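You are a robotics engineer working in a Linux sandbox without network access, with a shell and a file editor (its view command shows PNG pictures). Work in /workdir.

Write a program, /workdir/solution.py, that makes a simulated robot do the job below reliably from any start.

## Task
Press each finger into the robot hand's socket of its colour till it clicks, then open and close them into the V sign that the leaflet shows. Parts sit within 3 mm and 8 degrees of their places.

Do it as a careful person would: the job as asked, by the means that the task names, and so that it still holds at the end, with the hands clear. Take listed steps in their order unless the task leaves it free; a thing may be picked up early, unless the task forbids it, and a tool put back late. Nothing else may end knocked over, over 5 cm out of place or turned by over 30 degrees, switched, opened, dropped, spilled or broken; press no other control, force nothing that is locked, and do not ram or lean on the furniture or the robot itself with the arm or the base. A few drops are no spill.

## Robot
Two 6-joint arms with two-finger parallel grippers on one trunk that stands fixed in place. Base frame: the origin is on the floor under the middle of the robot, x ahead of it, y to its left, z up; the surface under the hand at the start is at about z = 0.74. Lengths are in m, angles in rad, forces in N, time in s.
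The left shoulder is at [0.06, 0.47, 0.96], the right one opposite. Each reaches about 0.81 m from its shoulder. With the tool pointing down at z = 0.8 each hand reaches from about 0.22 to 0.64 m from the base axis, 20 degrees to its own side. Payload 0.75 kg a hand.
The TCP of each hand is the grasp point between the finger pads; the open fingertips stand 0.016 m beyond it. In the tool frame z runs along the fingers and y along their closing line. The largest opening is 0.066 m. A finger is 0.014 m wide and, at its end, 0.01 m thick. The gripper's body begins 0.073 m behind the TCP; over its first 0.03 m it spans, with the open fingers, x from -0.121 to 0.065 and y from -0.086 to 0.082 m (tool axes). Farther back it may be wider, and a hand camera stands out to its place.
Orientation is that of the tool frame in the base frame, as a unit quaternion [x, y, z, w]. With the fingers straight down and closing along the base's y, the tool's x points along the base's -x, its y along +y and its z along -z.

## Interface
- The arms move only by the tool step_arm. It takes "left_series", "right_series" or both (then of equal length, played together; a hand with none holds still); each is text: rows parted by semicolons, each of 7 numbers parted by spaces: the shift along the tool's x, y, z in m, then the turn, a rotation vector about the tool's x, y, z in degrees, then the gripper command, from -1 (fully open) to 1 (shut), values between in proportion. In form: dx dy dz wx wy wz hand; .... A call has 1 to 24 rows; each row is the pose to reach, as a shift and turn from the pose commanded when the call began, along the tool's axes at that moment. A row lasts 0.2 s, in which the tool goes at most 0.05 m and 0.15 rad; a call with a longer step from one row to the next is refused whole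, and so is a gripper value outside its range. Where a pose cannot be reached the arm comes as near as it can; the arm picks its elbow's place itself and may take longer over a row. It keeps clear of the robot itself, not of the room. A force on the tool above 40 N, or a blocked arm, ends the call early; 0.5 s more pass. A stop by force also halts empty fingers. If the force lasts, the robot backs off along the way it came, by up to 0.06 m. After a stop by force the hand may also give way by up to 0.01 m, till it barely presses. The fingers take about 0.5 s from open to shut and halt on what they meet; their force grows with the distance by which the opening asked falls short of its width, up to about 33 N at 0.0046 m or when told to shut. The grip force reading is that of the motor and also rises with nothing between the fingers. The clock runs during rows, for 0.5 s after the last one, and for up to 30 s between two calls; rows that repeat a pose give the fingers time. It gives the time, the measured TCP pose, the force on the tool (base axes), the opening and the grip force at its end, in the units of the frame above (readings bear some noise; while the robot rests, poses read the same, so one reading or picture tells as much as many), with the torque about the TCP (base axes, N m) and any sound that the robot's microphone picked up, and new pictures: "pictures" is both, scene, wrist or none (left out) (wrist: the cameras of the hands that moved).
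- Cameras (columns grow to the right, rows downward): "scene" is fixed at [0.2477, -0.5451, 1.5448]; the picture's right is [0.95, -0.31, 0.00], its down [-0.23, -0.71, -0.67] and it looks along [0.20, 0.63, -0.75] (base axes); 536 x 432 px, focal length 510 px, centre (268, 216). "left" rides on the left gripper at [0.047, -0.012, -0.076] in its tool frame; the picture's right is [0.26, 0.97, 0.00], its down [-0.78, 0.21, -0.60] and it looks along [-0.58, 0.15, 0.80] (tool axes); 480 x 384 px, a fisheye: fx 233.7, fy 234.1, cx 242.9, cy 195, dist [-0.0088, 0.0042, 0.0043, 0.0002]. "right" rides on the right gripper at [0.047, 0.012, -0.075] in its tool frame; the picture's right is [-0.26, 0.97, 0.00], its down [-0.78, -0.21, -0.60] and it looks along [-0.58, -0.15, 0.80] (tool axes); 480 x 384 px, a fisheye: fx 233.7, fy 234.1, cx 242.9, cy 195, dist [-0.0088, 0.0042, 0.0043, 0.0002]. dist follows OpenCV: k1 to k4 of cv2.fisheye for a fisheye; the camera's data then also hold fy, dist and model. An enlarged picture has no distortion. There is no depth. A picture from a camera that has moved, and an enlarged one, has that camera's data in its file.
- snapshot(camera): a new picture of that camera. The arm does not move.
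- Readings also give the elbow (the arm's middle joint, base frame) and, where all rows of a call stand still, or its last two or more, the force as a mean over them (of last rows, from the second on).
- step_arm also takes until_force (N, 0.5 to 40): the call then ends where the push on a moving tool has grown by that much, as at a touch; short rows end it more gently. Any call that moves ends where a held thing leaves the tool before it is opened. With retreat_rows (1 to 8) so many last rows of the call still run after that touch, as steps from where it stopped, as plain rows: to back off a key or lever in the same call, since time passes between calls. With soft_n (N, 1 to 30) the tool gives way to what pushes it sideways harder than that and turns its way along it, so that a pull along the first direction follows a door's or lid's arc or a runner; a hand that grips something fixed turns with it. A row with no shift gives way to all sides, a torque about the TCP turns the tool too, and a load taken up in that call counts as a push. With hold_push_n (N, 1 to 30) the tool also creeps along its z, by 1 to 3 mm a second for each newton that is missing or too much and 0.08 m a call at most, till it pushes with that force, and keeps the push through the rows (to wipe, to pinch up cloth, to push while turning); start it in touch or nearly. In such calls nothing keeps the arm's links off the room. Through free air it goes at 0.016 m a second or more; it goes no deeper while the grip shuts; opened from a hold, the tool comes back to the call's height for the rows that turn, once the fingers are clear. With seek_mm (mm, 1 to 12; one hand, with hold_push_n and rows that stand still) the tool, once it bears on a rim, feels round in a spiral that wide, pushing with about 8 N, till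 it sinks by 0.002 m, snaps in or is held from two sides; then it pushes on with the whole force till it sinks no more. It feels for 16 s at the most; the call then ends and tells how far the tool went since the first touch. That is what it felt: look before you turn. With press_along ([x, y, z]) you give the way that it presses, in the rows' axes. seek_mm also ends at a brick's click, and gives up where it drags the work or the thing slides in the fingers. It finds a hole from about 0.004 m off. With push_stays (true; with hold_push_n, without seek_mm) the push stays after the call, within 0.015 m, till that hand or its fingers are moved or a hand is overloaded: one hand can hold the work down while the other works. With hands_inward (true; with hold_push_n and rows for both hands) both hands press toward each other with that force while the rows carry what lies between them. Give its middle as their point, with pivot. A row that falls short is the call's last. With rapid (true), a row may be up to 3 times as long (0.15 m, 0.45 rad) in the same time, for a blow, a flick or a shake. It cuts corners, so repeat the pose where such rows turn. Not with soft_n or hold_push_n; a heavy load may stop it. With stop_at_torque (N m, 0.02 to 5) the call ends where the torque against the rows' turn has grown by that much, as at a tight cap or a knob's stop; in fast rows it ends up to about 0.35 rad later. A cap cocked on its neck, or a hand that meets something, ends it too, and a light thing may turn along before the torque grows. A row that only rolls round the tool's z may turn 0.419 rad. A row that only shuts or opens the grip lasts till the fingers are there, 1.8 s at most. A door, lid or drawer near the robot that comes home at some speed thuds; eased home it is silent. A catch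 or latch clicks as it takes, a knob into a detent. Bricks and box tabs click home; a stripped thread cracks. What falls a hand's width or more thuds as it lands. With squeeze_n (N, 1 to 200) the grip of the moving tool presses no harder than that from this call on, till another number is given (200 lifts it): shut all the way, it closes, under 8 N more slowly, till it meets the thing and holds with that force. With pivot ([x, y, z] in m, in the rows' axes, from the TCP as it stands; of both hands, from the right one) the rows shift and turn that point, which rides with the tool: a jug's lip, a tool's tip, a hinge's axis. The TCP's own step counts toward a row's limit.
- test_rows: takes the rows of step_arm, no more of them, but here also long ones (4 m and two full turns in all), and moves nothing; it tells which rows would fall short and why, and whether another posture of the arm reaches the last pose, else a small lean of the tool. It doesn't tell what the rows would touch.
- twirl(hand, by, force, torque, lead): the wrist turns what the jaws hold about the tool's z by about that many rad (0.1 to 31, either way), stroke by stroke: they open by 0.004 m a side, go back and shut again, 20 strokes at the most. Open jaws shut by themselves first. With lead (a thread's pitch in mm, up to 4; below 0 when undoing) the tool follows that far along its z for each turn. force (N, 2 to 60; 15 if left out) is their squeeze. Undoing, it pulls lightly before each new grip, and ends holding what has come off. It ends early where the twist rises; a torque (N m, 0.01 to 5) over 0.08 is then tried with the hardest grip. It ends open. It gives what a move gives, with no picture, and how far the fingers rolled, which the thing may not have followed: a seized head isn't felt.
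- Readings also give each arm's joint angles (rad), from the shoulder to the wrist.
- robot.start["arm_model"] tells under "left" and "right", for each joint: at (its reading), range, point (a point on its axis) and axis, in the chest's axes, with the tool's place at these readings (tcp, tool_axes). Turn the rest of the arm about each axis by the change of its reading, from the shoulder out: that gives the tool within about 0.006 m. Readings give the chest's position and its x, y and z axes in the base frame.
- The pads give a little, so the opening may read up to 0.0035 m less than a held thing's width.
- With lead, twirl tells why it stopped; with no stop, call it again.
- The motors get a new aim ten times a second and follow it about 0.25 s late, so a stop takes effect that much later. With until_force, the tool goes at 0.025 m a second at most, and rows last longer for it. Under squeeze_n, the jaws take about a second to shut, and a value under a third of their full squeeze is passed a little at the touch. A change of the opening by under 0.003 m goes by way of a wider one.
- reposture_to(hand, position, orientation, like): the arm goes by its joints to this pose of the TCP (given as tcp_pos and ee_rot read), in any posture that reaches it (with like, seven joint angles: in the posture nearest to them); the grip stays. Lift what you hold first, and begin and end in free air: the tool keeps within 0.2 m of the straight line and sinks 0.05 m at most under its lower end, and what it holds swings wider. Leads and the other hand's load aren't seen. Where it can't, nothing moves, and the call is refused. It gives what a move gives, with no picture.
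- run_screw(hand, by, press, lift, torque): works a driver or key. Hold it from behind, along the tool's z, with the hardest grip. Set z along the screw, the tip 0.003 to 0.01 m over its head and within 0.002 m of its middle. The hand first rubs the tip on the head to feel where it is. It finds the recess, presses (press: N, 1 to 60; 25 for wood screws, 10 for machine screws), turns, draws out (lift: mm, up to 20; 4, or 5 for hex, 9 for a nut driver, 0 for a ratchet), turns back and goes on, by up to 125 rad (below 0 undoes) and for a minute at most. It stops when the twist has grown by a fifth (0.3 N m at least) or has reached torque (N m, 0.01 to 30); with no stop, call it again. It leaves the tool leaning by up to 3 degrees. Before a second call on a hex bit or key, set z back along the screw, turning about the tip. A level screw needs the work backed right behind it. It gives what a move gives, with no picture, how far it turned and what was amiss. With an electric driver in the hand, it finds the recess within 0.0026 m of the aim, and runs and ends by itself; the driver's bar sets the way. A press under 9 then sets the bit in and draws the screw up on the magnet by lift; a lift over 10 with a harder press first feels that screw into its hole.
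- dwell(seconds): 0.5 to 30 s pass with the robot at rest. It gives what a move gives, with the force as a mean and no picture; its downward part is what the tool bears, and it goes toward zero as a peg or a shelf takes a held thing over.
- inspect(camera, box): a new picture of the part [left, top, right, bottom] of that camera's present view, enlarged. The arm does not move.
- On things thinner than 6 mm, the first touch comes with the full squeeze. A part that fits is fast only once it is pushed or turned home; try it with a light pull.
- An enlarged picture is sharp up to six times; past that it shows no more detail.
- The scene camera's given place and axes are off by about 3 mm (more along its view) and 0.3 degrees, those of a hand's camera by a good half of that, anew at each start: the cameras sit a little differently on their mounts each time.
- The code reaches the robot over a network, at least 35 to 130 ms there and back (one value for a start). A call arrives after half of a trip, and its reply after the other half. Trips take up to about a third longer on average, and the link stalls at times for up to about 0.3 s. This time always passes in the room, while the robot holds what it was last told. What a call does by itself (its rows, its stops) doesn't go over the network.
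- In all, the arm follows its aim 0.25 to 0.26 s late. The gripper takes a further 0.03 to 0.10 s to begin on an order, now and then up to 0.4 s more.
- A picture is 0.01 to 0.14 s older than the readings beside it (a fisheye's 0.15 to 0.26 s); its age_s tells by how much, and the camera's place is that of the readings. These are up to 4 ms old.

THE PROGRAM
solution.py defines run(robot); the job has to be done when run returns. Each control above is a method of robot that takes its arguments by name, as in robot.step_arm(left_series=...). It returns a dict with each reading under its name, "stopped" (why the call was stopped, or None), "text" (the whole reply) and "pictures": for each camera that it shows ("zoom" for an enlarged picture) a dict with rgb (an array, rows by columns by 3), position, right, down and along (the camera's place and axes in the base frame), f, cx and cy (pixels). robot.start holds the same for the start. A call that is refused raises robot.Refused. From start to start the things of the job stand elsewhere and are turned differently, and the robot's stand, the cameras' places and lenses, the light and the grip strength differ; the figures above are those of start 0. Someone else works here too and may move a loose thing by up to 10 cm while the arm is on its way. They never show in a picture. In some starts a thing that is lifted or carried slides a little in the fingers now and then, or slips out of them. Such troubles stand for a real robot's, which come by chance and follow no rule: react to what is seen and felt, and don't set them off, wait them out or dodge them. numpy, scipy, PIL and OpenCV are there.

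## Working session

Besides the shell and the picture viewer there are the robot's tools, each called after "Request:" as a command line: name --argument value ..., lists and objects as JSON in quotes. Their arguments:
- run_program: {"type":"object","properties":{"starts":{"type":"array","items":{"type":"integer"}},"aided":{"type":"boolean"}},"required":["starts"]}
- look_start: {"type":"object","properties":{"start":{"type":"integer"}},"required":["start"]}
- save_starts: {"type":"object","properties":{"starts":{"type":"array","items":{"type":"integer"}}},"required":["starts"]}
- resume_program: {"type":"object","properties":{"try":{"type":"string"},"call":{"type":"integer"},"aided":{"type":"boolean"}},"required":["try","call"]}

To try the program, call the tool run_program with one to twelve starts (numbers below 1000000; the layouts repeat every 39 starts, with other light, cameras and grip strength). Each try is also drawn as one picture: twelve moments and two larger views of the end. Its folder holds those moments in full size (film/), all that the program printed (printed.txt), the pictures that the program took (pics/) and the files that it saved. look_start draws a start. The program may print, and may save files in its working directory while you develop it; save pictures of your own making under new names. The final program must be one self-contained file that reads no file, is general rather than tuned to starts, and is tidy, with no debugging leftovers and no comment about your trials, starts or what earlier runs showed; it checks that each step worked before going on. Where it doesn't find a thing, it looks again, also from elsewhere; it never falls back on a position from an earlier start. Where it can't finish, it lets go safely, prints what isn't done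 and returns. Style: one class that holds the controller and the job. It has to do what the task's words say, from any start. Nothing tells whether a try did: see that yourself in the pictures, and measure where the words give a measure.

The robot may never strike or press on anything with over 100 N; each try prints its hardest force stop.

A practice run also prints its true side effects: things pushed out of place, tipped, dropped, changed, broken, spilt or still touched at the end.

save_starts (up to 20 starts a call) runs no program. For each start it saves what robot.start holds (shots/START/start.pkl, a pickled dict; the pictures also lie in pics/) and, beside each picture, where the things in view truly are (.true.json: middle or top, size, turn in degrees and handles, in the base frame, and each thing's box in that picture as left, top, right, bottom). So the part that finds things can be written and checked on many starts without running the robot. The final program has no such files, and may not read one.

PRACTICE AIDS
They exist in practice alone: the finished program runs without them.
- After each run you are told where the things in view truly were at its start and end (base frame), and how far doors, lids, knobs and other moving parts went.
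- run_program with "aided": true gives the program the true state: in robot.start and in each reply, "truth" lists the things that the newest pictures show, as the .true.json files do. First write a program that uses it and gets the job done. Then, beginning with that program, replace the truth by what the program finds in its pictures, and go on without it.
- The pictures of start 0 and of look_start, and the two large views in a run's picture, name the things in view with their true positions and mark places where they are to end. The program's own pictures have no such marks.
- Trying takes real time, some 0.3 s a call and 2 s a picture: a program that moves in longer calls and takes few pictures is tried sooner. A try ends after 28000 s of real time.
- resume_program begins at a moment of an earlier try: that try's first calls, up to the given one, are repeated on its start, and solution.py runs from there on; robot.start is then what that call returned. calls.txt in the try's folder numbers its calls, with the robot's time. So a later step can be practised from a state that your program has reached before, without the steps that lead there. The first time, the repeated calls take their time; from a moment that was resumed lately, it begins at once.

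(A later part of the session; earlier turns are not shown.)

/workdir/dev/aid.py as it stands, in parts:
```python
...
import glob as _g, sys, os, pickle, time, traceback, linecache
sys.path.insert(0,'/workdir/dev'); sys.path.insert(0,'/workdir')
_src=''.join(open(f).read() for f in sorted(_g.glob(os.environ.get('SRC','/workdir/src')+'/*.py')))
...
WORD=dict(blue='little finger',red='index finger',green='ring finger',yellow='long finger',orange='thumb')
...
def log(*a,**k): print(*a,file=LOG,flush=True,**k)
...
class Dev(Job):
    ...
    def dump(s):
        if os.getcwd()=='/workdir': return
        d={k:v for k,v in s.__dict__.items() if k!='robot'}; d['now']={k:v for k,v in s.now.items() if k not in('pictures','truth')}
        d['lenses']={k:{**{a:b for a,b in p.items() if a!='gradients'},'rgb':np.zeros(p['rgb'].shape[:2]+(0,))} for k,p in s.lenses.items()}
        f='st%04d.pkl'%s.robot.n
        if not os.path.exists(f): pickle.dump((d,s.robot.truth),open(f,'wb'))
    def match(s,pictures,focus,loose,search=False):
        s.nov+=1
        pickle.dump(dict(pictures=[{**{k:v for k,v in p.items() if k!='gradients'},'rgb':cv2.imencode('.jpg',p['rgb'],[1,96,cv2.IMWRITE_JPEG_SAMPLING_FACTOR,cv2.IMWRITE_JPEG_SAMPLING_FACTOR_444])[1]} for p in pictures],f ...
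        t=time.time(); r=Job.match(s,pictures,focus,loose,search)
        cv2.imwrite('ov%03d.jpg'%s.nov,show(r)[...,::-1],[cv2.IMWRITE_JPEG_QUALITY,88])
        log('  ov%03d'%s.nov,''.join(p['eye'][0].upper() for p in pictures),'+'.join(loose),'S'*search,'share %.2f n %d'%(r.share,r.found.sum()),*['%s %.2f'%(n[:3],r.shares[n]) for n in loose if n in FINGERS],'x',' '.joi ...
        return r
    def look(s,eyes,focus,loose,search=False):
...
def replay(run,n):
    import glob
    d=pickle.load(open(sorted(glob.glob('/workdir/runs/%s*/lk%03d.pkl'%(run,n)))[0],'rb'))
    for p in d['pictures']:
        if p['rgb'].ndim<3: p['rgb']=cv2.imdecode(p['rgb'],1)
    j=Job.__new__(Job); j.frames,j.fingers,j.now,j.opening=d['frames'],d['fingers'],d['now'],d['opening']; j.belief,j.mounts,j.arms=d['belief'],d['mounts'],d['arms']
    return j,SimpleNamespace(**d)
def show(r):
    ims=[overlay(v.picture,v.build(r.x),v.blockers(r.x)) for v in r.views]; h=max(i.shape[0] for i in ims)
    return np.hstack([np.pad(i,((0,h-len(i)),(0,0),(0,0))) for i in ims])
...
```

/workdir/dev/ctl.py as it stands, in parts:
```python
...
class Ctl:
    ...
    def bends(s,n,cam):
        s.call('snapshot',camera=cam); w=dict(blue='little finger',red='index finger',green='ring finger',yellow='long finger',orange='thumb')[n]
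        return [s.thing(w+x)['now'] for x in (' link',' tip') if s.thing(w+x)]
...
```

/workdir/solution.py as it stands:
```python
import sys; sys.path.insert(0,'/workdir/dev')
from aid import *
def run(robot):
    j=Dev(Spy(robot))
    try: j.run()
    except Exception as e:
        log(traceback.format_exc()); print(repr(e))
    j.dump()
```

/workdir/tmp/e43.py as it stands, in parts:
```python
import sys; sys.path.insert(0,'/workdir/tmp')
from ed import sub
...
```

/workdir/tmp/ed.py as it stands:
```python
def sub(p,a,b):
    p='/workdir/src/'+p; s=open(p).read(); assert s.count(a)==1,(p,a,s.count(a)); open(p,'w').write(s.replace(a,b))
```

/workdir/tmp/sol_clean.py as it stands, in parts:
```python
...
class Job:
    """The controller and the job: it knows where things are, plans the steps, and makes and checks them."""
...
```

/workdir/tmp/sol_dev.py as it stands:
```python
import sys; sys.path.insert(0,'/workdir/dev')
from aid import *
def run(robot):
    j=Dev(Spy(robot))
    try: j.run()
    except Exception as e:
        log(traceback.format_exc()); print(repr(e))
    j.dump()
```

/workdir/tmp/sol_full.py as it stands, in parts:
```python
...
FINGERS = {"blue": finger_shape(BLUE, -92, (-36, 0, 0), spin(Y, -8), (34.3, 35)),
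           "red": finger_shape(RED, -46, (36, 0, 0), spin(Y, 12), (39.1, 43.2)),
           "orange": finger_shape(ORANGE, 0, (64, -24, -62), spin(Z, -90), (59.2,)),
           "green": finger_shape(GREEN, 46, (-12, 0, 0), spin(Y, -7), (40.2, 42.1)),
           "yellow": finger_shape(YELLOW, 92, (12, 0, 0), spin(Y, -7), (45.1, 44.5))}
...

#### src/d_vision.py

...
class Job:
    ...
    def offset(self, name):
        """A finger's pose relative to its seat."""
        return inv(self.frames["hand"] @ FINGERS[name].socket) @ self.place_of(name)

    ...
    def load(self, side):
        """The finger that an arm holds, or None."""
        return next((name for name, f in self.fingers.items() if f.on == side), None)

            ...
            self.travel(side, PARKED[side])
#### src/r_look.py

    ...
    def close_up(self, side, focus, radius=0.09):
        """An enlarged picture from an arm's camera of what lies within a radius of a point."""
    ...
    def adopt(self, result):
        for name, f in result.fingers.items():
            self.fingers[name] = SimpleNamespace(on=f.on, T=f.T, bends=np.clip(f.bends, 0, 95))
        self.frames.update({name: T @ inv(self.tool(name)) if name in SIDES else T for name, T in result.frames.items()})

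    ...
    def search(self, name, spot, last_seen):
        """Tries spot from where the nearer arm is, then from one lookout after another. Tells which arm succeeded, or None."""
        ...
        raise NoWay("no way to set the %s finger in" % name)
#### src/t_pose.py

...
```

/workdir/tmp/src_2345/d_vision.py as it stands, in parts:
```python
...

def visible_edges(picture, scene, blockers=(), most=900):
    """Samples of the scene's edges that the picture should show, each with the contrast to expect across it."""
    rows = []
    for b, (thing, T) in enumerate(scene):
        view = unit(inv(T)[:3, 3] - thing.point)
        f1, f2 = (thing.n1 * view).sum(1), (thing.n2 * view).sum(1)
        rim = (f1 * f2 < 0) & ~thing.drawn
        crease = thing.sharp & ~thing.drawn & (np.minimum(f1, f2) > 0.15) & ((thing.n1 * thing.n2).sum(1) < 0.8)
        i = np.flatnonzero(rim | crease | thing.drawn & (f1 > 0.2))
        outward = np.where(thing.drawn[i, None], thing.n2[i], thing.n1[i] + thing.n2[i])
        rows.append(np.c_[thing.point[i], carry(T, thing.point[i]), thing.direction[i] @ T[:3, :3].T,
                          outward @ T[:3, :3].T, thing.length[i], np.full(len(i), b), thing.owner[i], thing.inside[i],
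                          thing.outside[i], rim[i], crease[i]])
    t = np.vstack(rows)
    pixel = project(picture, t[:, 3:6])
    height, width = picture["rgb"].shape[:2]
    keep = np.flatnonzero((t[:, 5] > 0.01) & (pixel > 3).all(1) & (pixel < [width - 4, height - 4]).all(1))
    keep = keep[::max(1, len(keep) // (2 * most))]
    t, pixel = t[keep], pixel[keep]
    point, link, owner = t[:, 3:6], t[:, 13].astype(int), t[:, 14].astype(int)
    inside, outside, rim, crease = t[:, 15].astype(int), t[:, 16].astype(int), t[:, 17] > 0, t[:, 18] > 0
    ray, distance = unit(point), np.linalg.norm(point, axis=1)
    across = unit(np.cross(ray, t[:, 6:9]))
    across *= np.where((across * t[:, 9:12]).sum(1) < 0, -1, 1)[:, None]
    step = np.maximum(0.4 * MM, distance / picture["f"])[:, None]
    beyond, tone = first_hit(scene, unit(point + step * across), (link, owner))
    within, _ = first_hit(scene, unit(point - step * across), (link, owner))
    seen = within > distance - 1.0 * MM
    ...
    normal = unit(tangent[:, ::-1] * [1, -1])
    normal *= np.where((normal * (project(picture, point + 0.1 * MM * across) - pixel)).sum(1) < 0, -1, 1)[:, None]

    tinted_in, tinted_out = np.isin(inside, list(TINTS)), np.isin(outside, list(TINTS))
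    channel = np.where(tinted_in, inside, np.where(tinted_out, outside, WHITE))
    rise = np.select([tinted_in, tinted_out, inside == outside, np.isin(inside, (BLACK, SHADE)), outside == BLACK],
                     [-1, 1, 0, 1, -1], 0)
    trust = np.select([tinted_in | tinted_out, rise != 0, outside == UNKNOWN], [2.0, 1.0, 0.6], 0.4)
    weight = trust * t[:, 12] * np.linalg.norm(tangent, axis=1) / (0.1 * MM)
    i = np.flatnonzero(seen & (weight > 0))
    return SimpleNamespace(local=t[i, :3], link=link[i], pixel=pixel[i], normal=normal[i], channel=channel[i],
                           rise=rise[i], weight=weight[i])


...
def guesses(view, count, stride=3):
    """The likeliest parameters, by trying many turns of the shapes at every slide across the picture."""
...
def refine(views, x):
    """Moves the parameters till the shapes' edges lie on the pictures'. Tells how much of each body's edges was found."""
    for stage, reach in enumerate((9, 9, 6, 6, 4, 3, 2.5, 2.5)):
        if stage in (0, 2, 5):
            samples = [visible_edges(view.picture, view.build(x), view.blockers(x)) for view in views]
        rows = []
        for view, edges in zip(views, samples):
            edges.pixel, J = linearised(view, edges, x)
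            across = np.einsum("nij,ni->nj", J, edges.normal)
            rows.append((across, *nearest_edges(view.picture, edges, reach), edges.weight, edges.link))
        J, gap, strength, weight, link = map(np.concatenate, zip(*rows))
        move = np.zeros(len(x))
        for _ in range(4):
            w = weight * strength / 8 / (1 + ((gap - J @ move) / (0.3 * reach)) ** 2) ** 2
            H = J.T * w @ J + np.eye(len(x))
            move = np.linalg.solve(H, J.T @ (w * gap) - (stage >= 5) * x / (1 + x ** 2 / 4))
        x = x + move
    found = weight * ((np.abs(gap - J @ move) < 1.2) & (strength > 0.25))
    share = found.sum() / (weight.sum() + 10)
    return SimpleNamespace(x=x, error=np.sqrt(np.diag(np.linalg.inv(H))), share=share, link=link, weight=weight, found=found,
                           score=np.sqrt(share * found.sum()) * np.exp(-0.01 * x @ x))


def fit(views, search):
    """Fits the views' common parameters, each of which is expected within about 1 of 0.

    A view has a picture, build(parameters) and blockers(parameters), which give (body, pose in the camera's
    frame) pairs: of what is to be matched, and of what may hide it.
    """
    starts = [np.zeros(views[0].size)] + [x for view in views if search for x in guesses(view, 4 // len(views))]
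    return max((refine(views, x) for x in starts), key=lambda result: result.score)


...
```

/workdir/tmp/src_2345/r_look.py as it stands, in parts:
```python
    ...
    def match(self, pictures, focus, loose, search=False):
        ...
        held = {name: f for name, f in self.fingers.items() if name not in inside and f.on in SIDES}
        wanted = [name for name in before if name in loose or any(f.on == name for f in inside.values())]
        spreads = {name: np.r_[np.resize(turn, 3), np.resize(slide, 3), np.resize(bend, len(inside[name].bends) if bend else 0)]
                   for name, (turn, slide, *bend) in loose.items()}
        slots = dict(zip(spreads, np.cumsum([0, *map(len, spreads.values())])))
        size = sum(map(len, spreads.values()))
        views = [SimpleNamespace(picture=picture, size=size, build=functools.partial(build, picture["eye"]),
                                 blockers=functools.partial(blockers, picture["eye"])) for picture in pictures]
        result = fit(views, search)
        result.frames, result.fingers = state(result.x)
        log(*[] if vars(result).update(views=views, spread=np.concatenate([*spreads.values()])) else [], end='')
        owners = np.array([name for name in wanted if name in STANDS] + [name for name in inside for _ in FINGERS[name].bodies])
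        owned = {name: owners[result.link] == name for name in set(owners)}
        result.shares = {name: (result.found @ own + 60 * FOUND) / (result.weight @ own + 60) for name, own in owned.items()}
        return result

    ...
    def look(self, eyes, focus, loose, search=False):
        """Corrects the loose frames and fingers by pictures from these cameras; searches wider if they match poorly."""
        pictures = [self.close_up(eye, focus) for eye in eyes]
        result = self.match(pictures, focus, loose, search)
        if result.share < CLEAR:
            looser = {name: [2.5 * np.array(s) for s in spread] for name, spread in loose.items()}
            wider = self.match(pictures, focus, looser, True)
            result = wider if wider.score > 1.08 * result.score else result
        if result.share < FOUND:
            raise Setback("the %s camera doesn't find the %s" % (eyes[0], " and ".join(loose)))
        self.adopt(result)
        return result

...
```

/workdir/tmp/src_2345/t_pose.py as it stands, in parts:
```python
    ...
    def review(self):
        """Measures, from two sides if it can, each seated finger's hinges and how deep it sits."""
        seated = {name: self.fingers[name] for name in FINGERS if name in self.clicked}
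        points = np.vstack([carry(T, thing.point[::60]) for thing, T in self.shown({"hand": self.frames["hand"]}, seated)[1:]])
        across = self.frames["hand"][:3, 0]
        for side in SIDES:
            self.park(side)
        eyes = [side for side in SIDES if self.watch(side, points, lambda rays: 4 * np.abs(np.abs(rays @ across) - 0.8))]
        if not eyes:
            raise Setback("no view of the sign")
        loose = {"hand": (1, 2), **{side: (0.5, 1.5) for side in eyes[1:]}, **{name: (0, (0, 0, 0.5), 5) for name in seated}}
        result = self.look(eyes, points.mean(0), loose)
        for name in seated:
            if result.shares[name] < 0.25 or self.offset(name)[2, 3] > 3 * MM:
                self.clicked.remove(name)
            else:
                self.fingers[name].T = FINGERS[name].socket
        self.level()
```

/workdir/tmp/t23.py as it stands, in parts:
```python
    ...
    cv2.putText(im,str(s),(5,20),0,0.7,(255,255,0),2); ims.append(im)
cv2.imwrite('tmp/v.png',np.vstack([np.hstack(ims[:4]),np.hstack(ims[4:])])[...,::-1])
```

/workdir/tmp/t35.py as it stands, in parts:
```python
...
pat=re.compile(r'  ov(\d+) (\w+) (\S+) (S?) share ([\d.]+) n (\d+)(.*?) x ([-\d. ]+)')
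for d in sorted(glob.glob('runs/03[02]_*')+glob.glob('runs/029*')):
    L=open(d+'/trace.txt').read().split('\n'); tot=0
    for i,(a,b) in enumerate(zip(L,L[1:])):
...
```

```bash
cd /workdir && cat > tmp/e44.py <<'EOF'
import sys; sys.path.insert(0,'/workdir/tmp')
from ed import sub
sub('d_vision.py','''def visible_edges(picture, scene, blockers=(), most=900):''','''def visible_edges(picture, scene, blockers=(), most=2400):''')
sub('d_vision.py','''    keep = keep[::max(1, len(keep) // (2 * most))]
    t, pixel = t[keep], pixel[keep]
''','''    thinning = max(1, len(keep) / most)
    keep = keep[np.arange(0, len(keep) - 0.5, thinning).astype(int)]
    t, pixel = t[keep], pixel[keep]
''')
sub('d_vision.py','''    weight = trust * t[:, 12] * np.linalg.norm''','''    weight = trust * thinning * t[:, 12] * np.linalg.norm''')
EOF
python tmp/e44.py; cat > tmp/t36.py <<'EOF'
"review robustness"
import sys,re,glob; sys.path.insert(0,'/workdir/dev')
from aid import *
cases=[]
for d in sorted(glob.glob('runs/03[02]_*')):
    m=re.findall(r'ov(\d+) \w+ hand\S*blue\+red\S*  share',open(d+'/trace.txt').read())
    if m: cases.append((d[5:],int(m[0])))
def true(d,n): return np.array([d.truth[WORD[n]+x]['now'] for x in((' link',' tip') if n!='orange' else (' tip',))])
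rng=np.random.default_rng(1)
for run,k in cases[int(sys.argv[1])::2]:
    j,d=replay(run,k); r=j.match(d.pictures,d.focus,d.loose); j.adopt(r); out=[]; t=time.time()
    for n in FINGERS:
        f=j.fingers[n]; e0=(f.bends-true(d,n))
        off=rng.choice([-10,10])*np.eye(len(f.bends))[rng.integers(len(f.bends))]
        j.fingers[n]=SimpleNamespace(on=f.on,T=f.T,bends=true(d,n)+off)
        loose={k:v for k,v in d.loose.items() if k not in FINGERS}; loose[n]=(0,(0,0,.5),8)
        r=j.match(d.pictures,d.focus,loose,True); j.fingers[n]=f
        out.append('%s %s>%s %.2f'%(n[:2],','.join('%.0f'%v for v in e0),','.join('%.0f'%v for v in r.fingers[n].bends-true(d,n)),r.shares[n]))
    print(run,len(d.pictures),'%.0fs'%(time.time()-t),' | '.join(out),flush=True)
EOF
export OMP_NUM_THREADS=1 OPENBLAS_NUM_THREADS=1; (timeout 500 python tmp/t36.py 0 > tmp/o1.txt 2>&1 &) ; timeout 500 python tmp/t36.py 1; sleep 5; cat tmp/o1.txt
```

```text
030_start56 1 4s bl -0,2>-0,2 0.79 | re 0,-1>-0,-1 0.69 | or 0>-11 0.44 | gr 0,-1>0,-1 0.61 | ye 0,-1>1,-2 0.74
030_start69 1 4s bl -2,4>-1,3 0.78 | re 0,1>-2,3 0.81 | or 1>1 0.81 | gr 0,-1>0,-1 0.69 | ye 1,-1>1,-1 0.78
032_start108 2 13s bl 2,-1>-4,0 0.53 | re -0,1>-0,1 0.84 | or 1>1 0.85 | gr 1,-2>1,-2 0.72 | ye 0,0>0,0 0.84
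032_start78 2 11s bl 1,0>1,-0 0.74 | re -0,0>-0,0 0.80 | or 1>-11 0.60 | gr -1,-1>-1,-1 0.73 | ye 0,0>-0,0 0.78
032_start95 2 11s bl 1,-0>1,-0 0.79 | re -0,0>-0,0 0.83 | or 1>-9 0.57 | gr -1,-1>7,1 0.19 | ye 0,0>0,0 0.78
030_start54 2 13s bl 1,-0>2,-1 0.77 | re 0,0>-0,0 0.80 | or 1>1 0.76 | gr 0,-1>1,-2 0.62 | ye 0,-0>-0,-0 0.83
030_start57 2 13s bl 1,-0>1,-0 0.72 | re 0,0>-0,0 0.88 | or 1>1 0.83 | gr 0,-1>0,-2 0.78 | ye 0,0>0,0 0.82
030_start77 2 11s bl 0,-0>0,-0 0.71 | re -0,0>-0,0 0.78 | or 0>0 0.77 | gr -1,-1>-1,-1 0.70 | ye 0,0>-0,0 0.80
```

```bash
cd /workdir && cat > tmp/e45.py <<'EOF'
import sys; sys.path.insert(0,'/workdir/tmp')
from ed import sub
sub('d_vision.py','''def fit(views, search):
    """Fits the views' common parameters, each of which is expected within about 1 of 0.
''','''def fit(views, search, doubtful=()):
    """Fits the views' common parameters, each expected within about 1 of 0; the doubtful ones are tried from either side too.
''')
sub('d_vision.py','''    starts = [np.zeros(views[0].size)] + [x for view in views if search for x in guesses(view, 4 // len(views))]
''','''    starts = [np.zeros(views[0].size)] + [way * np.eye(views[0].size)[k] for k in doubtful for way in (-0.8, 0.8)]
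    starts += [x for view in views if search for x in guesses(view, 4 // len(views))]
''')
sub('r_look.py','''        result = fit(views, search)
''','''        result = fit(views, search, [slots[name] + k for name, s in spreads.items() for k in range(6, len(s)) if s[k] > 10])
''')
EOF
python tmp/e45.py; sed -i 's/loose={k:v for k,v in d.loose.items() if k not in FINGERS}; loose\[n\]=(0,(0,0,.5),8)/loose={"hand":(0,0),n:(0,(0,0,.5),12)}/; s/r=j.match(d.pictures,d.focus,loose,True)/r=j.match(d.pictures,d.focus,loose)/' tmp/t36.py; 
export OMP_NUM_THREADS=1 OPENBLAS_NUM_THREADS=1; (timeout 500 python tmp/t36.py 0 > tmp/o1.txt 2>&1 &) ; timeout 500 python tmp/t36.py 1; sleep 5; cat tmp/o1.txt; grep -c "hand+right+\|hand+blue+red" runs/03[02]*/trace.txt
```

```text
030_start56 1 8s bl -0,2>-0,2 0.75 | re 0,-1>-0,-1 0.68 | or 0>0 0.75 | gr 0,-1>0,-1 0.62 | ye 0,-1>1,-2 0.75
030_start69 1 6s bl -2,4>-2,4 0.79 | re 0,1>-2,3 0.84 | or 1>1 0.80 | gr 0,-1>0,-1 0.69 | ye 1,-1>0,-0 0.76
032_start108 2 11s bl 2,-1>2,-3 0.72 | re -0,1>-1,1 0.83 | or 1>1 0.84 | gr 1,-2>1,-2 0.71 | ye 0,0>0,0 0.84
032_start78 2 10s bl 1,0>1,-0 0.76 | re -0,0>-0,0 0.79 | or 1>1 0.74 | gr -1,-1>-1,-1 0.76 | ye 0,0>-0,0 0.80
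032_start95 2 10s bl 1,-0>1,-0 0.78 | re -0,0>-0,0 0.82 | or 1>1 0.76 | gr -1,-1>-1,-1 0.71 | ye 0,0>-0,0 0.77
030_start54 2 14s bl 1,-0>2,-1 0.75 | re 0,0>0,0 0.78 | or 1>1 0.73 | gr 0,-1>1,-2 0.65 | ye 0,-0>-0,-0 0.84
030_start57 2 11s bl 1,-0>1,-1 0.75 | re 0,0>-0,0 0.89 | or 1>1 0.82 | gr 0,-1>0,-2 0.79 | ye 0,0>0,0 0.82
030_start77 2 10s bl 0,-0>0,-0 0.74 | re -0,0>-0,-0 0.76 | or 0>1 0.76 | gr -1,-1>-1,-1 0.71 | ye 0,0>-0,0 0.82
032_start112 2 10s bl -0,1>0,1 0.76 | re 0,0>0,-1 0.82 | or -7>1 0.79 | gr 0,-2>0,-2 0.71 | ye 0,-0>-0,-0 0.78
032_start97 2 18s bl 1,-1>-7,0 0.45 | re 0,1>-0,1 0.77 | or 0>1 0.65 | gr 1,-2>2,-3 0.61 | ye 0,1>0,0 0.77
runs/030_start39/trace.txt:0
runs/030_start54/trace.txt:1
runs/030_start56/trace.txt:1
runs/030_start57/trace.txt:1
runs/030_start69/trace.txt:2
runs/030_start77/trace.txt:1
runs/032_start108/trace.txt:1
runs/032_start112/trace.txt:1
runs/032_start78/trace.txt:1
runs/032_start85/trace.txt:1
runs/032_start95/trace.txt:1
runs/032_start97/trace.txt:2
```

```bash
cd /workdir && cat > tmp/t37.py <<'EOF'
"review robustness 2"
import sys,re,glob; sys.path.insert(0,'/workdir/dev')
from aid import *
import aid
cases=[]
for d in sorted(glob.glob('runs/03[02]_*')):
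    m=re.findall(r'ov(\d+) \w+ hand\S*blue\+red\S*  share',open(d+'/trace.txt').read())
    if m: cases.append((d[5:],int(m[0])))
def true(d,n): return np.array([d.truth[WORD[n]+x]['now'] for x in((' link',' tip') if n!='orange' else (' tip',))])
R=[]; ref=aid.refine
def spy(v,x):
    r=ref(v,x); R.append(r); return r
aid.refine=spy
for run,k in cases[int(sys.argv[1])::2]:
    j,d=replay(run,k); r=j.match(d.pictures,d.focus,d.loose); j.adopt(r); out=[]; t=time.time()
    for n in FINGERS:
        f=j.fingers[n]; R.clear()
        r=j.match(d.pictures,d.focus,{"hand":(0,0),n:(0,(0,0,.5),12)})
        good=[q.score for q in R if np.abs(f.bends+12*q.x[6:]-true(d,n)).max()<4.5]; bad=[q.score for q in R if np.abs(f.bends+12*q.x[6:]-true(d,n)).max()>=4.5]
        out.append('%s %s %.2f %s'%(n[:2],','.join('%.0f'%v for v in r.fingers[n].bends-true(d,n)),r.shares[n],'%.3f'%(max(good)/max(bad)) if good and bad else '-'))
    print(run,len(d.pictures),' | '.join(out),flush=True)
EOF
export OMP_NUM_THREADS=1 OPENBLAS_NUM_THREADS=1; timeout 500 python tmp/t37.py 0 > tmp/o1.txt 2>&1 & timeout 500 python tmp/t37.py 1; wait; cat tmp/o1.txt
```

```text
Traceback (most recent call last):
  File "/workdir/tmp/t37.py", line 19, in <module>
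    good=[q.score for q in R if np.abs(f.bends+12*q.x[6:]-true(d,n)).max()<4.5]; bad=[q.score for q in R if np.abs(f.bends+12*q.x[6:]-true(d,n)).max()>=4.5]
                                       ~~~~~~~^~~~~~~~~~~
ValueError: operands could not be broadcast together with shapes (2,) (8,) Traceback (most recent call last):
  File "/workdir/tmp/t37.py", line 19, in <module>
    good=[q.score for q in R if np.abs(f.bends+12*q.x[6:]-true(d,n)).max()<4.5]; bad=[q.score for q in R if np.abs(f.bends+12*q.x[6:]-true(d,n)).max()>=4.5]
                                       ~~~~~~~^~~~~~~~~~~
ValueError: operands could not be broadcast together with shapes (2,) (8,) 
```

```bash
cd /workdir && sed -i 's/q.x\[6:\]/q.x[12:]/g' tmp/t37.py; export OMP_NUM_THREADS=1 OPENBLAS_NUM_THREADS=1; timeout 500 python tmp/t37.py 0 > tmp/o1.txt 2>&1 & timeout 500 python tmp/t37.py 1; wait; cat tmp/o1.txt
```

```text
030_start56 1 bl -1,2 0.75 1.049 | re -0,-1 0.68 1.094 | or 0 0.76 1.094 | gr 0,-1 0.61 1.114 | ye 1,-1 0.75 1.136
030_start69 1 bl -2,4 0.79 1.063 | re -2,2 0.84 1.039 | or 1 0.80 1.078 | gr 0,-1 0.69 - | ye 0,-0 0.76 -
032_start108 2 bl 2,-3 0.73 1.053 | re -0,1 0.83 1.163 | or 1 0.84 - | gr 1,-2 0.71 1.078 | ye 0,0 0.84 1.157
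032_start78 2 bl 1,-0 0.76 - | re -0,0 0.81 1.093 | or 1 0.74 1.048 | gr -1,-1 0.76 1.113 | ye -0,0 0.80 1.124
032_start95 2 bl 1,-0 0.78 - | re -0,0 0.83 1.096 | or 1 0.76 1.052 | gr -1,-1 0.71 1.124 | ye -0,0 0.77 1.096
030_start54 2 bl 2,-1 0.76 - | re 0,0 0.78 1.126 | or 1 0.73 - | gr 1,-2 0.66 1.073 | ye -0,-0 0.84 1.146
030_start57 2 bl 1,-0 0.75 1.077 | re -0,0 0.88 1.123 | or 1 0.82 1.054 | gr 0,-2 0.79 1.083 | ye 0,0 0.82 1.097
030_start77 2 bl 0,-0 0.74 - | re -0,-0 0.77 1.075 | or 0 0.76 1.049 | gr -1,-1 0.71 1.140 | ye -0,0 0.82 1.098
032_start112 2 bl 0,1 0.76 1.019 | re 0,-1 0.82 1.172 | or 1 0.79 1.063 | gr 0,-2 0.72 1.093 | ye -0,-0 0.78 1.160
032_start85 2 bl 0,-1 0.73 - | re -1,1 0.74 1.147 | or 1 0.76 - | gr 1,-1 0.70 1.080 | ye -1,1 0.78 1.122
032_start97 2 bl 1,-1 0.61 1.010 | re -1,1 0.80 1.228 | or 0 0.71 - | gr 1,-2 0.61 1.055 | ye -1,1 0.71 1.147
```

```bash
cd /workdir && cat > tmp/e46.py <<'EOF'
import sys; sys.path.insert(0,'/workdir/tmp')
from ed import sub
sub('t_pose.py','''        loose = {"hand": (1, 2), **{side: (0.5, 1.5) for side in eyes[1:]}, **{name: (0, (0, 0, 0.5), 5) for name in seated}}
        result = self.look(eyes, points.mean(0), loose)
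        for name in seated:
''','''        loose = {"hand": (1, 2), **{side: (0.5, 1.5) for side in eyes[1:]}, **{name: (0, (0, 0, 0.5), 5) for name in seated}}
        self.look(eyes, focus, loose)
        pictures = [self.close_up(eye, focus) for eye in eyes]
        for name in seated:
            result = self.match(pictures, focus, {"hand": (0, 0), name: (0, (0, 0, 0.5), 12)})
            self.adopt(result)
            log('       review', name, self.fingers[name].bends.round(1), 'share %.2f'%result.shares[name], 'up %.1f'%(self.offset(name)[2, 3]*1000))
''')
sub('t_pose.py','''        across = self.frames["hand"][:3, 0]
''','''        focus, across = points.mean(0), self.frames["hand"][:3, 0]
''')
EOF
python tmp/e46.py; ./bak.sh; cat > tmp/t38.py <<'EOF'
"stroke looks: narrow v. wider"
import sys,re,glob; sys.path.insert(0,'/workdir/dev')
from aid import *
pat=re.compile(r'  ov(\d+) (\w) hand\+(blue|red|green|yellow|orange)  share ([\d.]+) n (\d+) \w+ ([\d.]+)')
cases=[]; rng=np.random.default_rng(0)
for d in sorted(glob.glob('runs/03[02]_*')):
    L=open(d+'/trace.txt').read().split('\n'); on=False
    for i,l in enumerate(L):
        on|=l.startswith('> pose_finger'); m=pat.match(l)
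        if on and m and (float(m[4])<0.7 or float(m[6])<0.6):
            b=[x for x in L[i+1:i+3] if 'bends' in x]
            if not b: continue
            e,t=re.search(r'bends \[(.*)\] true \[(.*)\]',b[0]).groups()
            err=np.abs(np.array(e.split(),float)-np.array([x for x in t.split(',') if 'None' not in x],float)).max()
            if err>3 or float(m[6])<0.5 or rng.random()<0.15: cases.append((d[5:],int(m[1]),m[3]))
def true(d,n): return np.array([d.truth[WORD[n]+x]['now'] for x in((' link',' tip') if n!='orange' else (' tip',))])
print(len(cases),flush=True); out=[]
for run,k,n in cases[int(sys.argv[1])::2]:
    j,d=replay(run,k)
    a=j.match(d.pictures,d.focus,d.loose)
    b=j.match(d.pictures,d.focus,{name:[2.5*np.array(s) for s in sp] for name,sp in d.loose.items()},True)
    out.append((run,k,n,true(d,n),j.fingers[n].bends,*[(r.fingers[n].bends,r.share,r.shares[n],r.score,r.x) for r in (a,b)]))
    pickle.dump(out,open('tmp/t38_%s.pkl'%sys.argv[1],'wb'))
EOF
export OMP_NUM_THREADS=1 OPENBLAS_NUM_THREADS=1; time (timeout 560 python tmp/t38.py 0 & timeout 560 python tmp/t38.py 1; wait)
```

```text
184
184
real	4m6.223s
user	7m16.159s
sys	0m39.661s
```

```bash
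cd /workdir && cat > tmp/t39.py <<'EOF'
import pickle,numpy as np
D=pickle.load(open('tmp/t38_0.pkl','rb'))+pickle.load(open('tmp/t38_1.pkl','rb'))
ea=np.array([np.abs(np.clip(d[5][0],0,95)-d[3]).max() for d in D]); eb=np.array([np.abs(np.clip(d[6][0],0,95)-d[3]).max() for d in D])
r=np.array([d[6][3]/d[5][3] for d in D]); sa=np.array([d[5][1] for d in D]); fa=np.array([d[5][2] for d in D]); fb=np.array([d[6][2] for d in D])
def rep(name,use):
    e=np.where(use,eb,ea); print('%-34s used %3d mean %.2f  >3: %d >5: %d >8: %d'%(name,use.sum(),e.mean(),(e>3).sum(),(e>5).sum(),(e>8).sum()))
rep('narrow',r<0); rep('wide',r>0); rep('oracle',eb<ea)
for m in (1.0,1.01,1.02,1.03,1.05,1.08):
    rep('share<.7 m %.2f'%m,(sa<.7)&(r>m)); rep('  or finger<.55',((sa<.7)|(fa<.55))&(r>m))
for m in (0,.03,.05,.1): rep('finger gain %.2f & r>1'%m,((sa<.7)|(fa<.55))&(r>1)&(fb>fa+m))
for i in np.flatnonzero(np.where(((sa<.7)|(fa<.55))&(r>1.02),eb,ea)>6):
    d=D[i]; print(d[0],d[1],d[2],'true',d[3],'prior',d[4].round(0),'a',d[5][0].round(0),'b',d[6][0].round(0),'r %.3f fa %.2f fb %.2f'%(r[i],fa[i],fb[i]))
EOF
python tmp/t39.py
```

```text
narrow                             used   0 mean 4.18  >3: 106 >5: 46 >8: 23
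wide                               used 184 mean 3.43  >3: 87 >5: 34 >8: 15
oracle                             used  89 mean 2.78  >3: 74 >5: 20 >8: 6
share<.7 m 1.00                    used 136 mean 3.16  >3: 85 >5: 26 >8: 9
  or finger<.55                    used 141 mean 3.28  >3: 86 >5: 30 >8: 11
share<.7 m 1.01                    used  99 mean 3.18  >3: 85 >5: 26 >8: 10
  or finger<.55                    used 104 mean 3.30  >3: 86 >5: 30 >8: 12
share<.7 m 1.02                    used  78 mean 3.16  >3: 84 >5: 25 >8: 10
  or finger<.55                    used  81 mean 3.22  >3: 84 >5: 27 >8: 11
share<.7 m 1.03                    used  67 mean 3.41  >3: 88 >5: 29 >8: 14
  or finger<.55                    used  70 mean 3.47  >3: 88 >5: 31 >8: 15
share<.7 m 1.05                    used  47 mean 3.37  >3: 86 >5: 28 >8: 13
  or finger<.55                    used  50 mean 3.43  >3: 86 >5: 30 >8: 14
share<.7 m 1.08                    used  32 mean 3.54  >3: 90 >5: 31 >8: 14
  or finger<.55                    used  34 mean 3.61  >3: 91 >5: 33 >8: 15
finger gain 0.00 & r>1             used  92 mean 3.06  >3: 82 >5: 23 >8: 8
finger gain 0.03 & r>1             used  48 mean 3.06  >3: 80 >5: 24 >8: 8
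finger gain 0.05 & r>1             used  39 mean 3.16  >3: 83 >5: 25 >8: 9
finger gain 0.10 & r>1             used  28 mean 3.32  >3: 87 >5: 28 >8: 11
030_start54 264 green true [68.1 10.6] prior [62. 24.] a [60. 22.] b [65. 26.] r 1.125 fa 0.36 fb 0.49
030_start54 267 green true [48.3 48.3] prior [47. 61.] a [46. 62.] b [45. 62.] r 1.013 fa 0.60 fb 0.60
030_start54 275 green true [36.8 73.2] prior [35. 85.] a [35. 81.] b [35. 79.] r 1.015 fa 0.59 fb 0.60
030_start54 301 green true [33.  84.3] prior [33. 80.] a [32. 77.] b [32. 75.] r 1.030 fa 0.56 fb 0.63
030_start56 262 yellow true [41.4 15.3] prior [45. 12.] a [47.  8.] b [48.  6.] r 0.997 fa 0.67 fb 0.67
030_start69 285 yellow true [16.3 11.2] prior [18.  5.] a [22. -4.] b [20.  5.] r 1.196 fa 0.50 fb 0.86
030_start69 337 green true [57.7 30.3] prior [58. 31.] a [65. 20.] b [65. 19.] r 1.072 fa 0.75 fb 0.75
032_start108 241 yellow true [46.2 85.1] prior [48. 91.] a [48. 90.] b [54. 91.] r 1.114 fa 0.43 fb 0.21
032_start85 315 green true [30.1 84.9] prior [32. 73.] a [32. 72.] b [32. 74.] r 1.075 fa 0.28 fb 0.33
032_start85 319 green true [57.7 84.9] prior [57. 78.] a [57. 79.] b [49. 78.] r 1.049 fa 0.52 fb 0.39
032_start95 279 green true [41.4 72. ] prior [40. 73.] a [44. 65.] b [45. 61.] r 1.058 fa 0.63 fb 0.64
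032_start95 302 green true [71.7 85.8] prior [67. 87.] a [67. 84.] b [59. 87.] r 2.746 fa 0.40 fb 0.25
030_start54 266 green true [57.5 29.9] prior [57. 43.] a [56. 44.] b [56. 44.] r 0.998 fa 0.62 fb 0.62
030_start57 146 yellow true [87.7 84.9] prior [88. 84.] a [90. 82.] b [79. 87.] r 1.031 fa 0.63 fb 0.59
030_start57 248 green true [71.8  4.3] prior [62. 17.] a [65. 16.] b [71. 10.] r 1.231 fa 0.39 fb 0.53
030_start69 348 green true [41.3 62.5] prior [43. 62.] a [43. 57.] b [44. 56.] r 1.027 fa 0.68 fb 0.66
030_start77 401 green true [57.4 25.5] prior [60. 23.] a [59. 22.] b [59. 19.] r 1.035 fa 0.66 fb 0.63
032_start108 243 yellow true [45.4 85.1] prior [47. 92.] a [47. 91.] b [39. 91.] r 0.988 fa 0.43 fb 0.27
032_start112 385 orange true [93.7] prior [83.] a [82.] b [93.] r 1.003 fa 0.52 fb 0.55
032_start85 317 green true [31.5 84.9] prior [46. 76.] a [42. 76.] b [45. 76.] r 1.045 fa 0.29 fb 0.30
032_start95 301 green true [51.2 85.8] prior [55. 89.] a [53. 86.] b [58. 87.] r 2.985 fa 0.50 fb 0.32
032_start95 304 green true [82.6 85.8] prior [74. 86.] a [75. 86.] b [75. 86.] r 1.032 fa 0.60 fb 0.58
```

```bash
cd /workdir && cat > tmp/t40.py <<'EOF'
import sys,re,glob; sys.path.insert(0,'/workdir/dev')
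from aid import *
ims=[]
for run,k in [('032_start95',302)]:
    j,d=replay(run,k)
    a=j.match(d.pictures,d.focus,d.loose)
    b=j.match(d.pictures,d.focus,{name:[2.5*np.array(s) for s in sp] for name,sp in d.loose.items()},True)
    for r in (a,b): print(r.score,r.share,r.found.sum(),r.weight.sum(),len(r.weight),r.weight.max(),r.shares,r.x.round(1)); ims.append(show(r))
cv2.imwrite('tmp/v.png',np.hstack(ims)[...,::-1])
EOF
export OMP_NUM_THREADS=1 OPENBLAS_NUM_THREADS=1; python tmp/t40.py
```

```text
17.250282624378247 0.7203314764864346 3523.6801501803784 4881.748125970915 786 24.264757854179585 {np.str_('yellow'): np.float64(0.7664593412989772), np.str_('hand'): np.float64(0.6087963233772813), np.str_('blue'): np.float64(0.5696525634619053), np.str_('green'): np.float64(0.398036427429099), np.str_('orange'): np.float64(0.881597354377573), np.str_('red'): np.float64(0.8541684045024382)} [ -0.2   0.1   0.1  -0.1  -0.3   0.    0.    0.    0.    0.    0.    0.   -0.  -10.3]
47.36263887265464 0.695429146606269 3255.41244555465 4671.156177363625 756 24.577583097951845 {np.str_('yellow'): np.float64(0.7515255987502533), np.str_('hand'): np.float64(0.5907018712344607), np.str_('blue'): np.float64(0.53893830138608), np.str_('green'): np.float64(0.25223936832921884), np.str_('orange'): np.float64(0.8806664160637264), np.str_('red'): np.float64(0.854694421472905)} [-0.1  0.   0.  -0.  -0.1  0.   0.   0.   0.   0.   0.   0.  -0.6 -0.1]
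```

View /workdir/tmp/v.png

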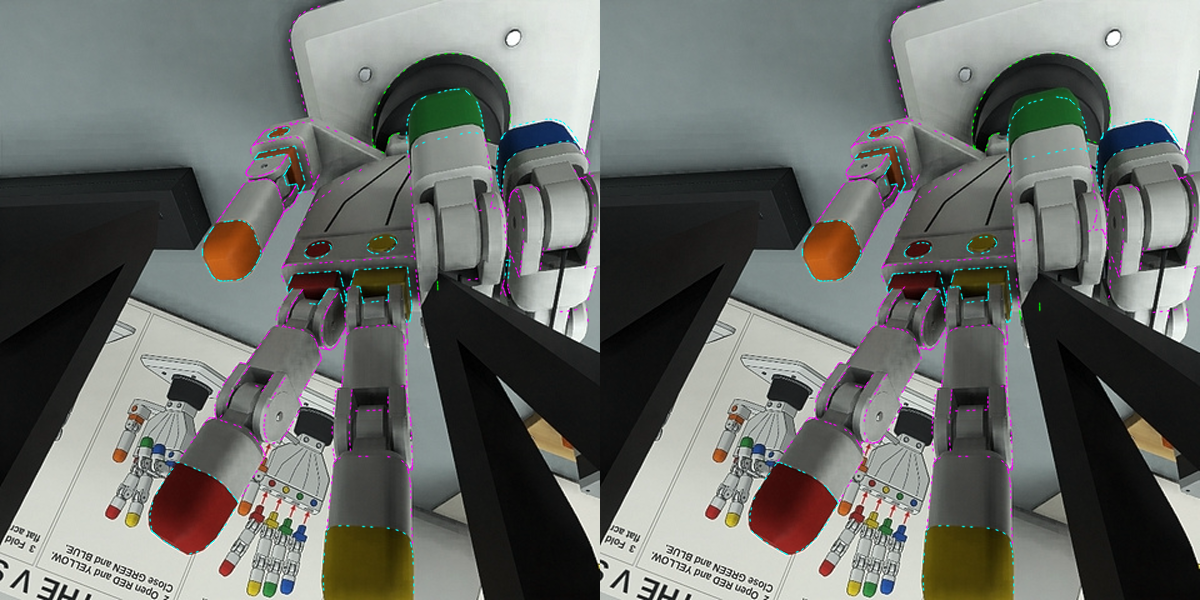

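```bash
cd /workdir && cat >> tmp/t39.py <<'EOF'
print('----')
raw=np.array([d[6][3]*np.exp(.01*d[6][4]@d[6][4])/(d[5][3]*np.exp(.01*d[5][4]@d[5][4])) for d in D]); sb=np.array([d[6][1] for d in D])
for trig,T in (('s',sa<.7),('sf',(sa<.7)|(fa<.55))):
    for m in (1.0,1.01,1.02,1.04): rep('%s raw %.2f'%(trig,m),T&(raw>m))
    for m in (0.005,0.01,0.02): rep('%s share gain %.3f'%(trig,m),T&(sb>sa+m))
    for m in (0.02,0.04,0.06): rep('%s share+finger gain %.3f'%(trig,m),T&(sb+fb>sa+fa+m))
    for m in (0.02,0.04,0.06): rep('%s r>1 & share+finger gain %.3f'%(trig,m),T&(r>1)&(sb+fb>sa+fa+m))
EOF
python tmp/t39.py | sed -n '/----/,$p'
```

```text
----
s raw 1.00                         used 123 mean 3.08  >3: 84 >5: 24 >8: 8
s raw 1.01                         used  80 mean 3.12  >3: 85 >5: 25 >8: 9
s raw 1.02                         used  67 mean 3.09  >3: 84 >5: 25 >8: 9
s raw 1.04                         used  41 mean 3.27  >3: 85 >5: 27 >8: 11
s share gain 0.005                 used  84 mean 3.11  >3: 84 >5: 25 >8: 9
s share gain 0.010                 used  70 mean 3.16  >3: 84 >5: 26 >8: 10
s share gain 0.020                 used  50 mean 3.23  >3: 85 >5: 26 >8: 11
s share+finger gain 0.020          used  67 mean 2.99  >3: 80 >5: 22 >8: 7
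s share+finger gain 0.040          used  49 mean 3.02  >3: 81 >5: 23 >8: 7
s share+finger gain 0.060          used  43 mean 3.10  >3: 82 >5: 24 >8: 8
s r>1 & share+finger gain 0.020    used  66 mean 2.99  >3: 80 >5: 22 >8: 7
s r>1 & share+finger gain 0.040    used  48 mean 3.02  >3: 81 >5: 23 >8: 7
s r>1 & share+finger gain 0.060    used  42 mean 3.10  >3: 82 >5: 24 >8: 8
sf raw 1.00                        used 126 mean 3.13  >3: 84 >5: 26 >8: 9
sf raw 1.01                        used  83 mean 3.17  >3: 85 >5: 27 >8: 10
sf raw 1.02                        used  69 mean 3.13  >3: 84 >5: 26 >8: 10
sf raw 1.04                        used  42 mean 3.26  >3: 84 >5: 27 >8: 11
sf share gain 0.005                used  87 mean 3.16  >3: 84 >5: 27 >8: 10
sf share gain 0.010                used  73 mean 3.21  >3: 84 >5: 28 >8: 11
sf share gain 0.020                used  53 mean 3.28  >3: 85 >5: 28 >8: 12
sf share+finger gain 0.020         used  69 mean 3.02  >3: 80 >5: 23 >8: 8
sf share+finger gain 0.040         used  51 mean 3.05  >3: 81 >5: 24 >8: 8
sf share+finger gain 0.060         used  44 mean 3.09  >3: 81 >5: 24 >8: 8
sf r>1 & share+finger gain 0.020   used  68 mean 3.02  >3: 80 >5: 23 >8: 8
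sf r>1 & share+finger gain 0.040   used  50 mean 3.06  >3: 81 >5: 24 >8: 8
sf r>1 & share+finger gain 0.060   used  43 mean 3.10  >3: 81 >5: 24 >8: 8
```

```bash
cd /workdir && cat > tmp/e47.py <<'EOF'
import sys; sys.path.insert(0,'/workdir/tmp')
from ed import sub
sub('d_vision.py','np.exp(-0.01 * x @ x))','np.exp(-0.01 * np.minimum(x ** 2, 9).sum()))')
sub('r_look.py','''        pictures = [self.close_up(eye, focus) for eye in eyes]
        result = self.match(pictures, focus, loose, search)
''','''        def merit(fitted):
            return fitted.share + np.mean([fitted.shares[name] for name in loose if name in FINGERS] or fitted.share)

        pictures = [self.close_up(eye, focus) for eye in eyes]
        result = self.match(pictures, focus, loose, search)
''')
sub('r_look.py','''wider if wider.score > 1.08 * result.score else result''','''wider if wider.score > result.score and merit(wider) > merit(result) + 0.05 else result''')
sub('d_vision.py','''    """Fits the views' common parameters, each expected within about 1 of 0; the doubtful ones are tried from either side too.
''','''    """Fits the views' common parameters, each expected within about 1 of 0; doubtful ones are also tried from both sides.
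''')
EOF
python tmp/e47.py; ./bak.sh; python build.py; grep -n "owned\b" src/r_look.py; ls tmp/t*.py | tr '\n' ' '; grep -l "spot_stand" tmp/*.py
```

```text
2006 lines; longest 128
73:        owned = {name: owners[result.link] == name for name in set(owners)}
74:        result.shares = {name: (result.found @ own + 60 * FOUND) / (result.weight @ own + 60) for name, own in owned.items()}
tmp/t1.py tmp/t10.py tmp/t11.py tmp/t12.py tmp/t13.py tmp/t2.py tmp/t21.py tmp/t24.py tmp/t25.py tmp/t3.py tmp/t30.py tmp/t31.py tmp/t32.py tmp/t33.py tmp/t34.py tmp/t35.py tmp/t36.py tmp/t37.py tmp/t38.py tmp/t39.py tmp/t4.py tmp/t40.py tmp/t5.py tmp/t6.py tmp/t7.py tmp/t8.py tmp/t9.py tmp/top.py tmp/sol_clean.py
tmp/sol_full.py
```

```bash
cd /workdir && cp solution.py tmp/sol_dev.py && python -m pyflakes tmp/sol_clean.py 2>&1 | head -3; grep -n "log(\|traceback\|print(" tmp/sol_clean.py; export OMP_NUM_THREADS=1 OPENBLAS_NUM_THREADS=1; python - <<'EOF'
import sys,pickle,ast,builtins
sys.path.insert(0,'tmp')
import sol_clean as S
from types import SimpleNamespace
j=S.Job(SimpleNamespace(start=pickle.load(open('shots/3/start.pkl','rb'))))
print(j.mounts['left'][:3,3])
t=ast.parse(open('tmp/sol_clean.py').read())
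loads={n.id for n in ast.walk(t) if isinstance(n,ast.Name) and isinstance(n.ctx,ast.Load)}
stores={n.id for n in ast.walk(t) if isinstance(n,ast.Name) and not isinstance(n.ctx,ast.Load)}|{n.name for n in ast.walk(t) if isinstance(n,(ast.FunctionDef,ast.ClassDef,ast.ExceptHandler))}|{n.arg for n in ast.walk(t) if isinstance(n,ast.arg)}
attrs={n.attr for n in ast.walk(t) if isinstance(n,ast.Attribute)}
print('undefined',loads-stores-set(dir(S))-set(dir(builtins)))
print('unused',stores-loads-attrs)
print('unused globals',{n for n in dir(S) if not n.startswith('__')}-loads)
EOF
```

```text
python3.13: No module named pyflakes
514:        match = np.log(0.1 + (seen == tone) @ member / (member.sum(0) + 1)) @ weight / weight.sum()
1995:                print("Setback:", trouble)
2002:        print("Not done: " + "; ".join(self.undone()) if self.undone() else "The hand shows the V sign.")
[ 0.04431312 -0.0128834  -0.07087557]
undefined set()
unused {None, '__init__', '_'}
unused globals {'run'}
```

```bash
cd /workdir && cp tmp/sol_clean.py solution.py && cp -r src tmp/src_v1 && cp solution.py tmp/sol_v1.py && free -m | head -2
```

```text
               total        used        free      shared  buff/cache   available
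Mem:            3987         381        3459          13         393        3605
```

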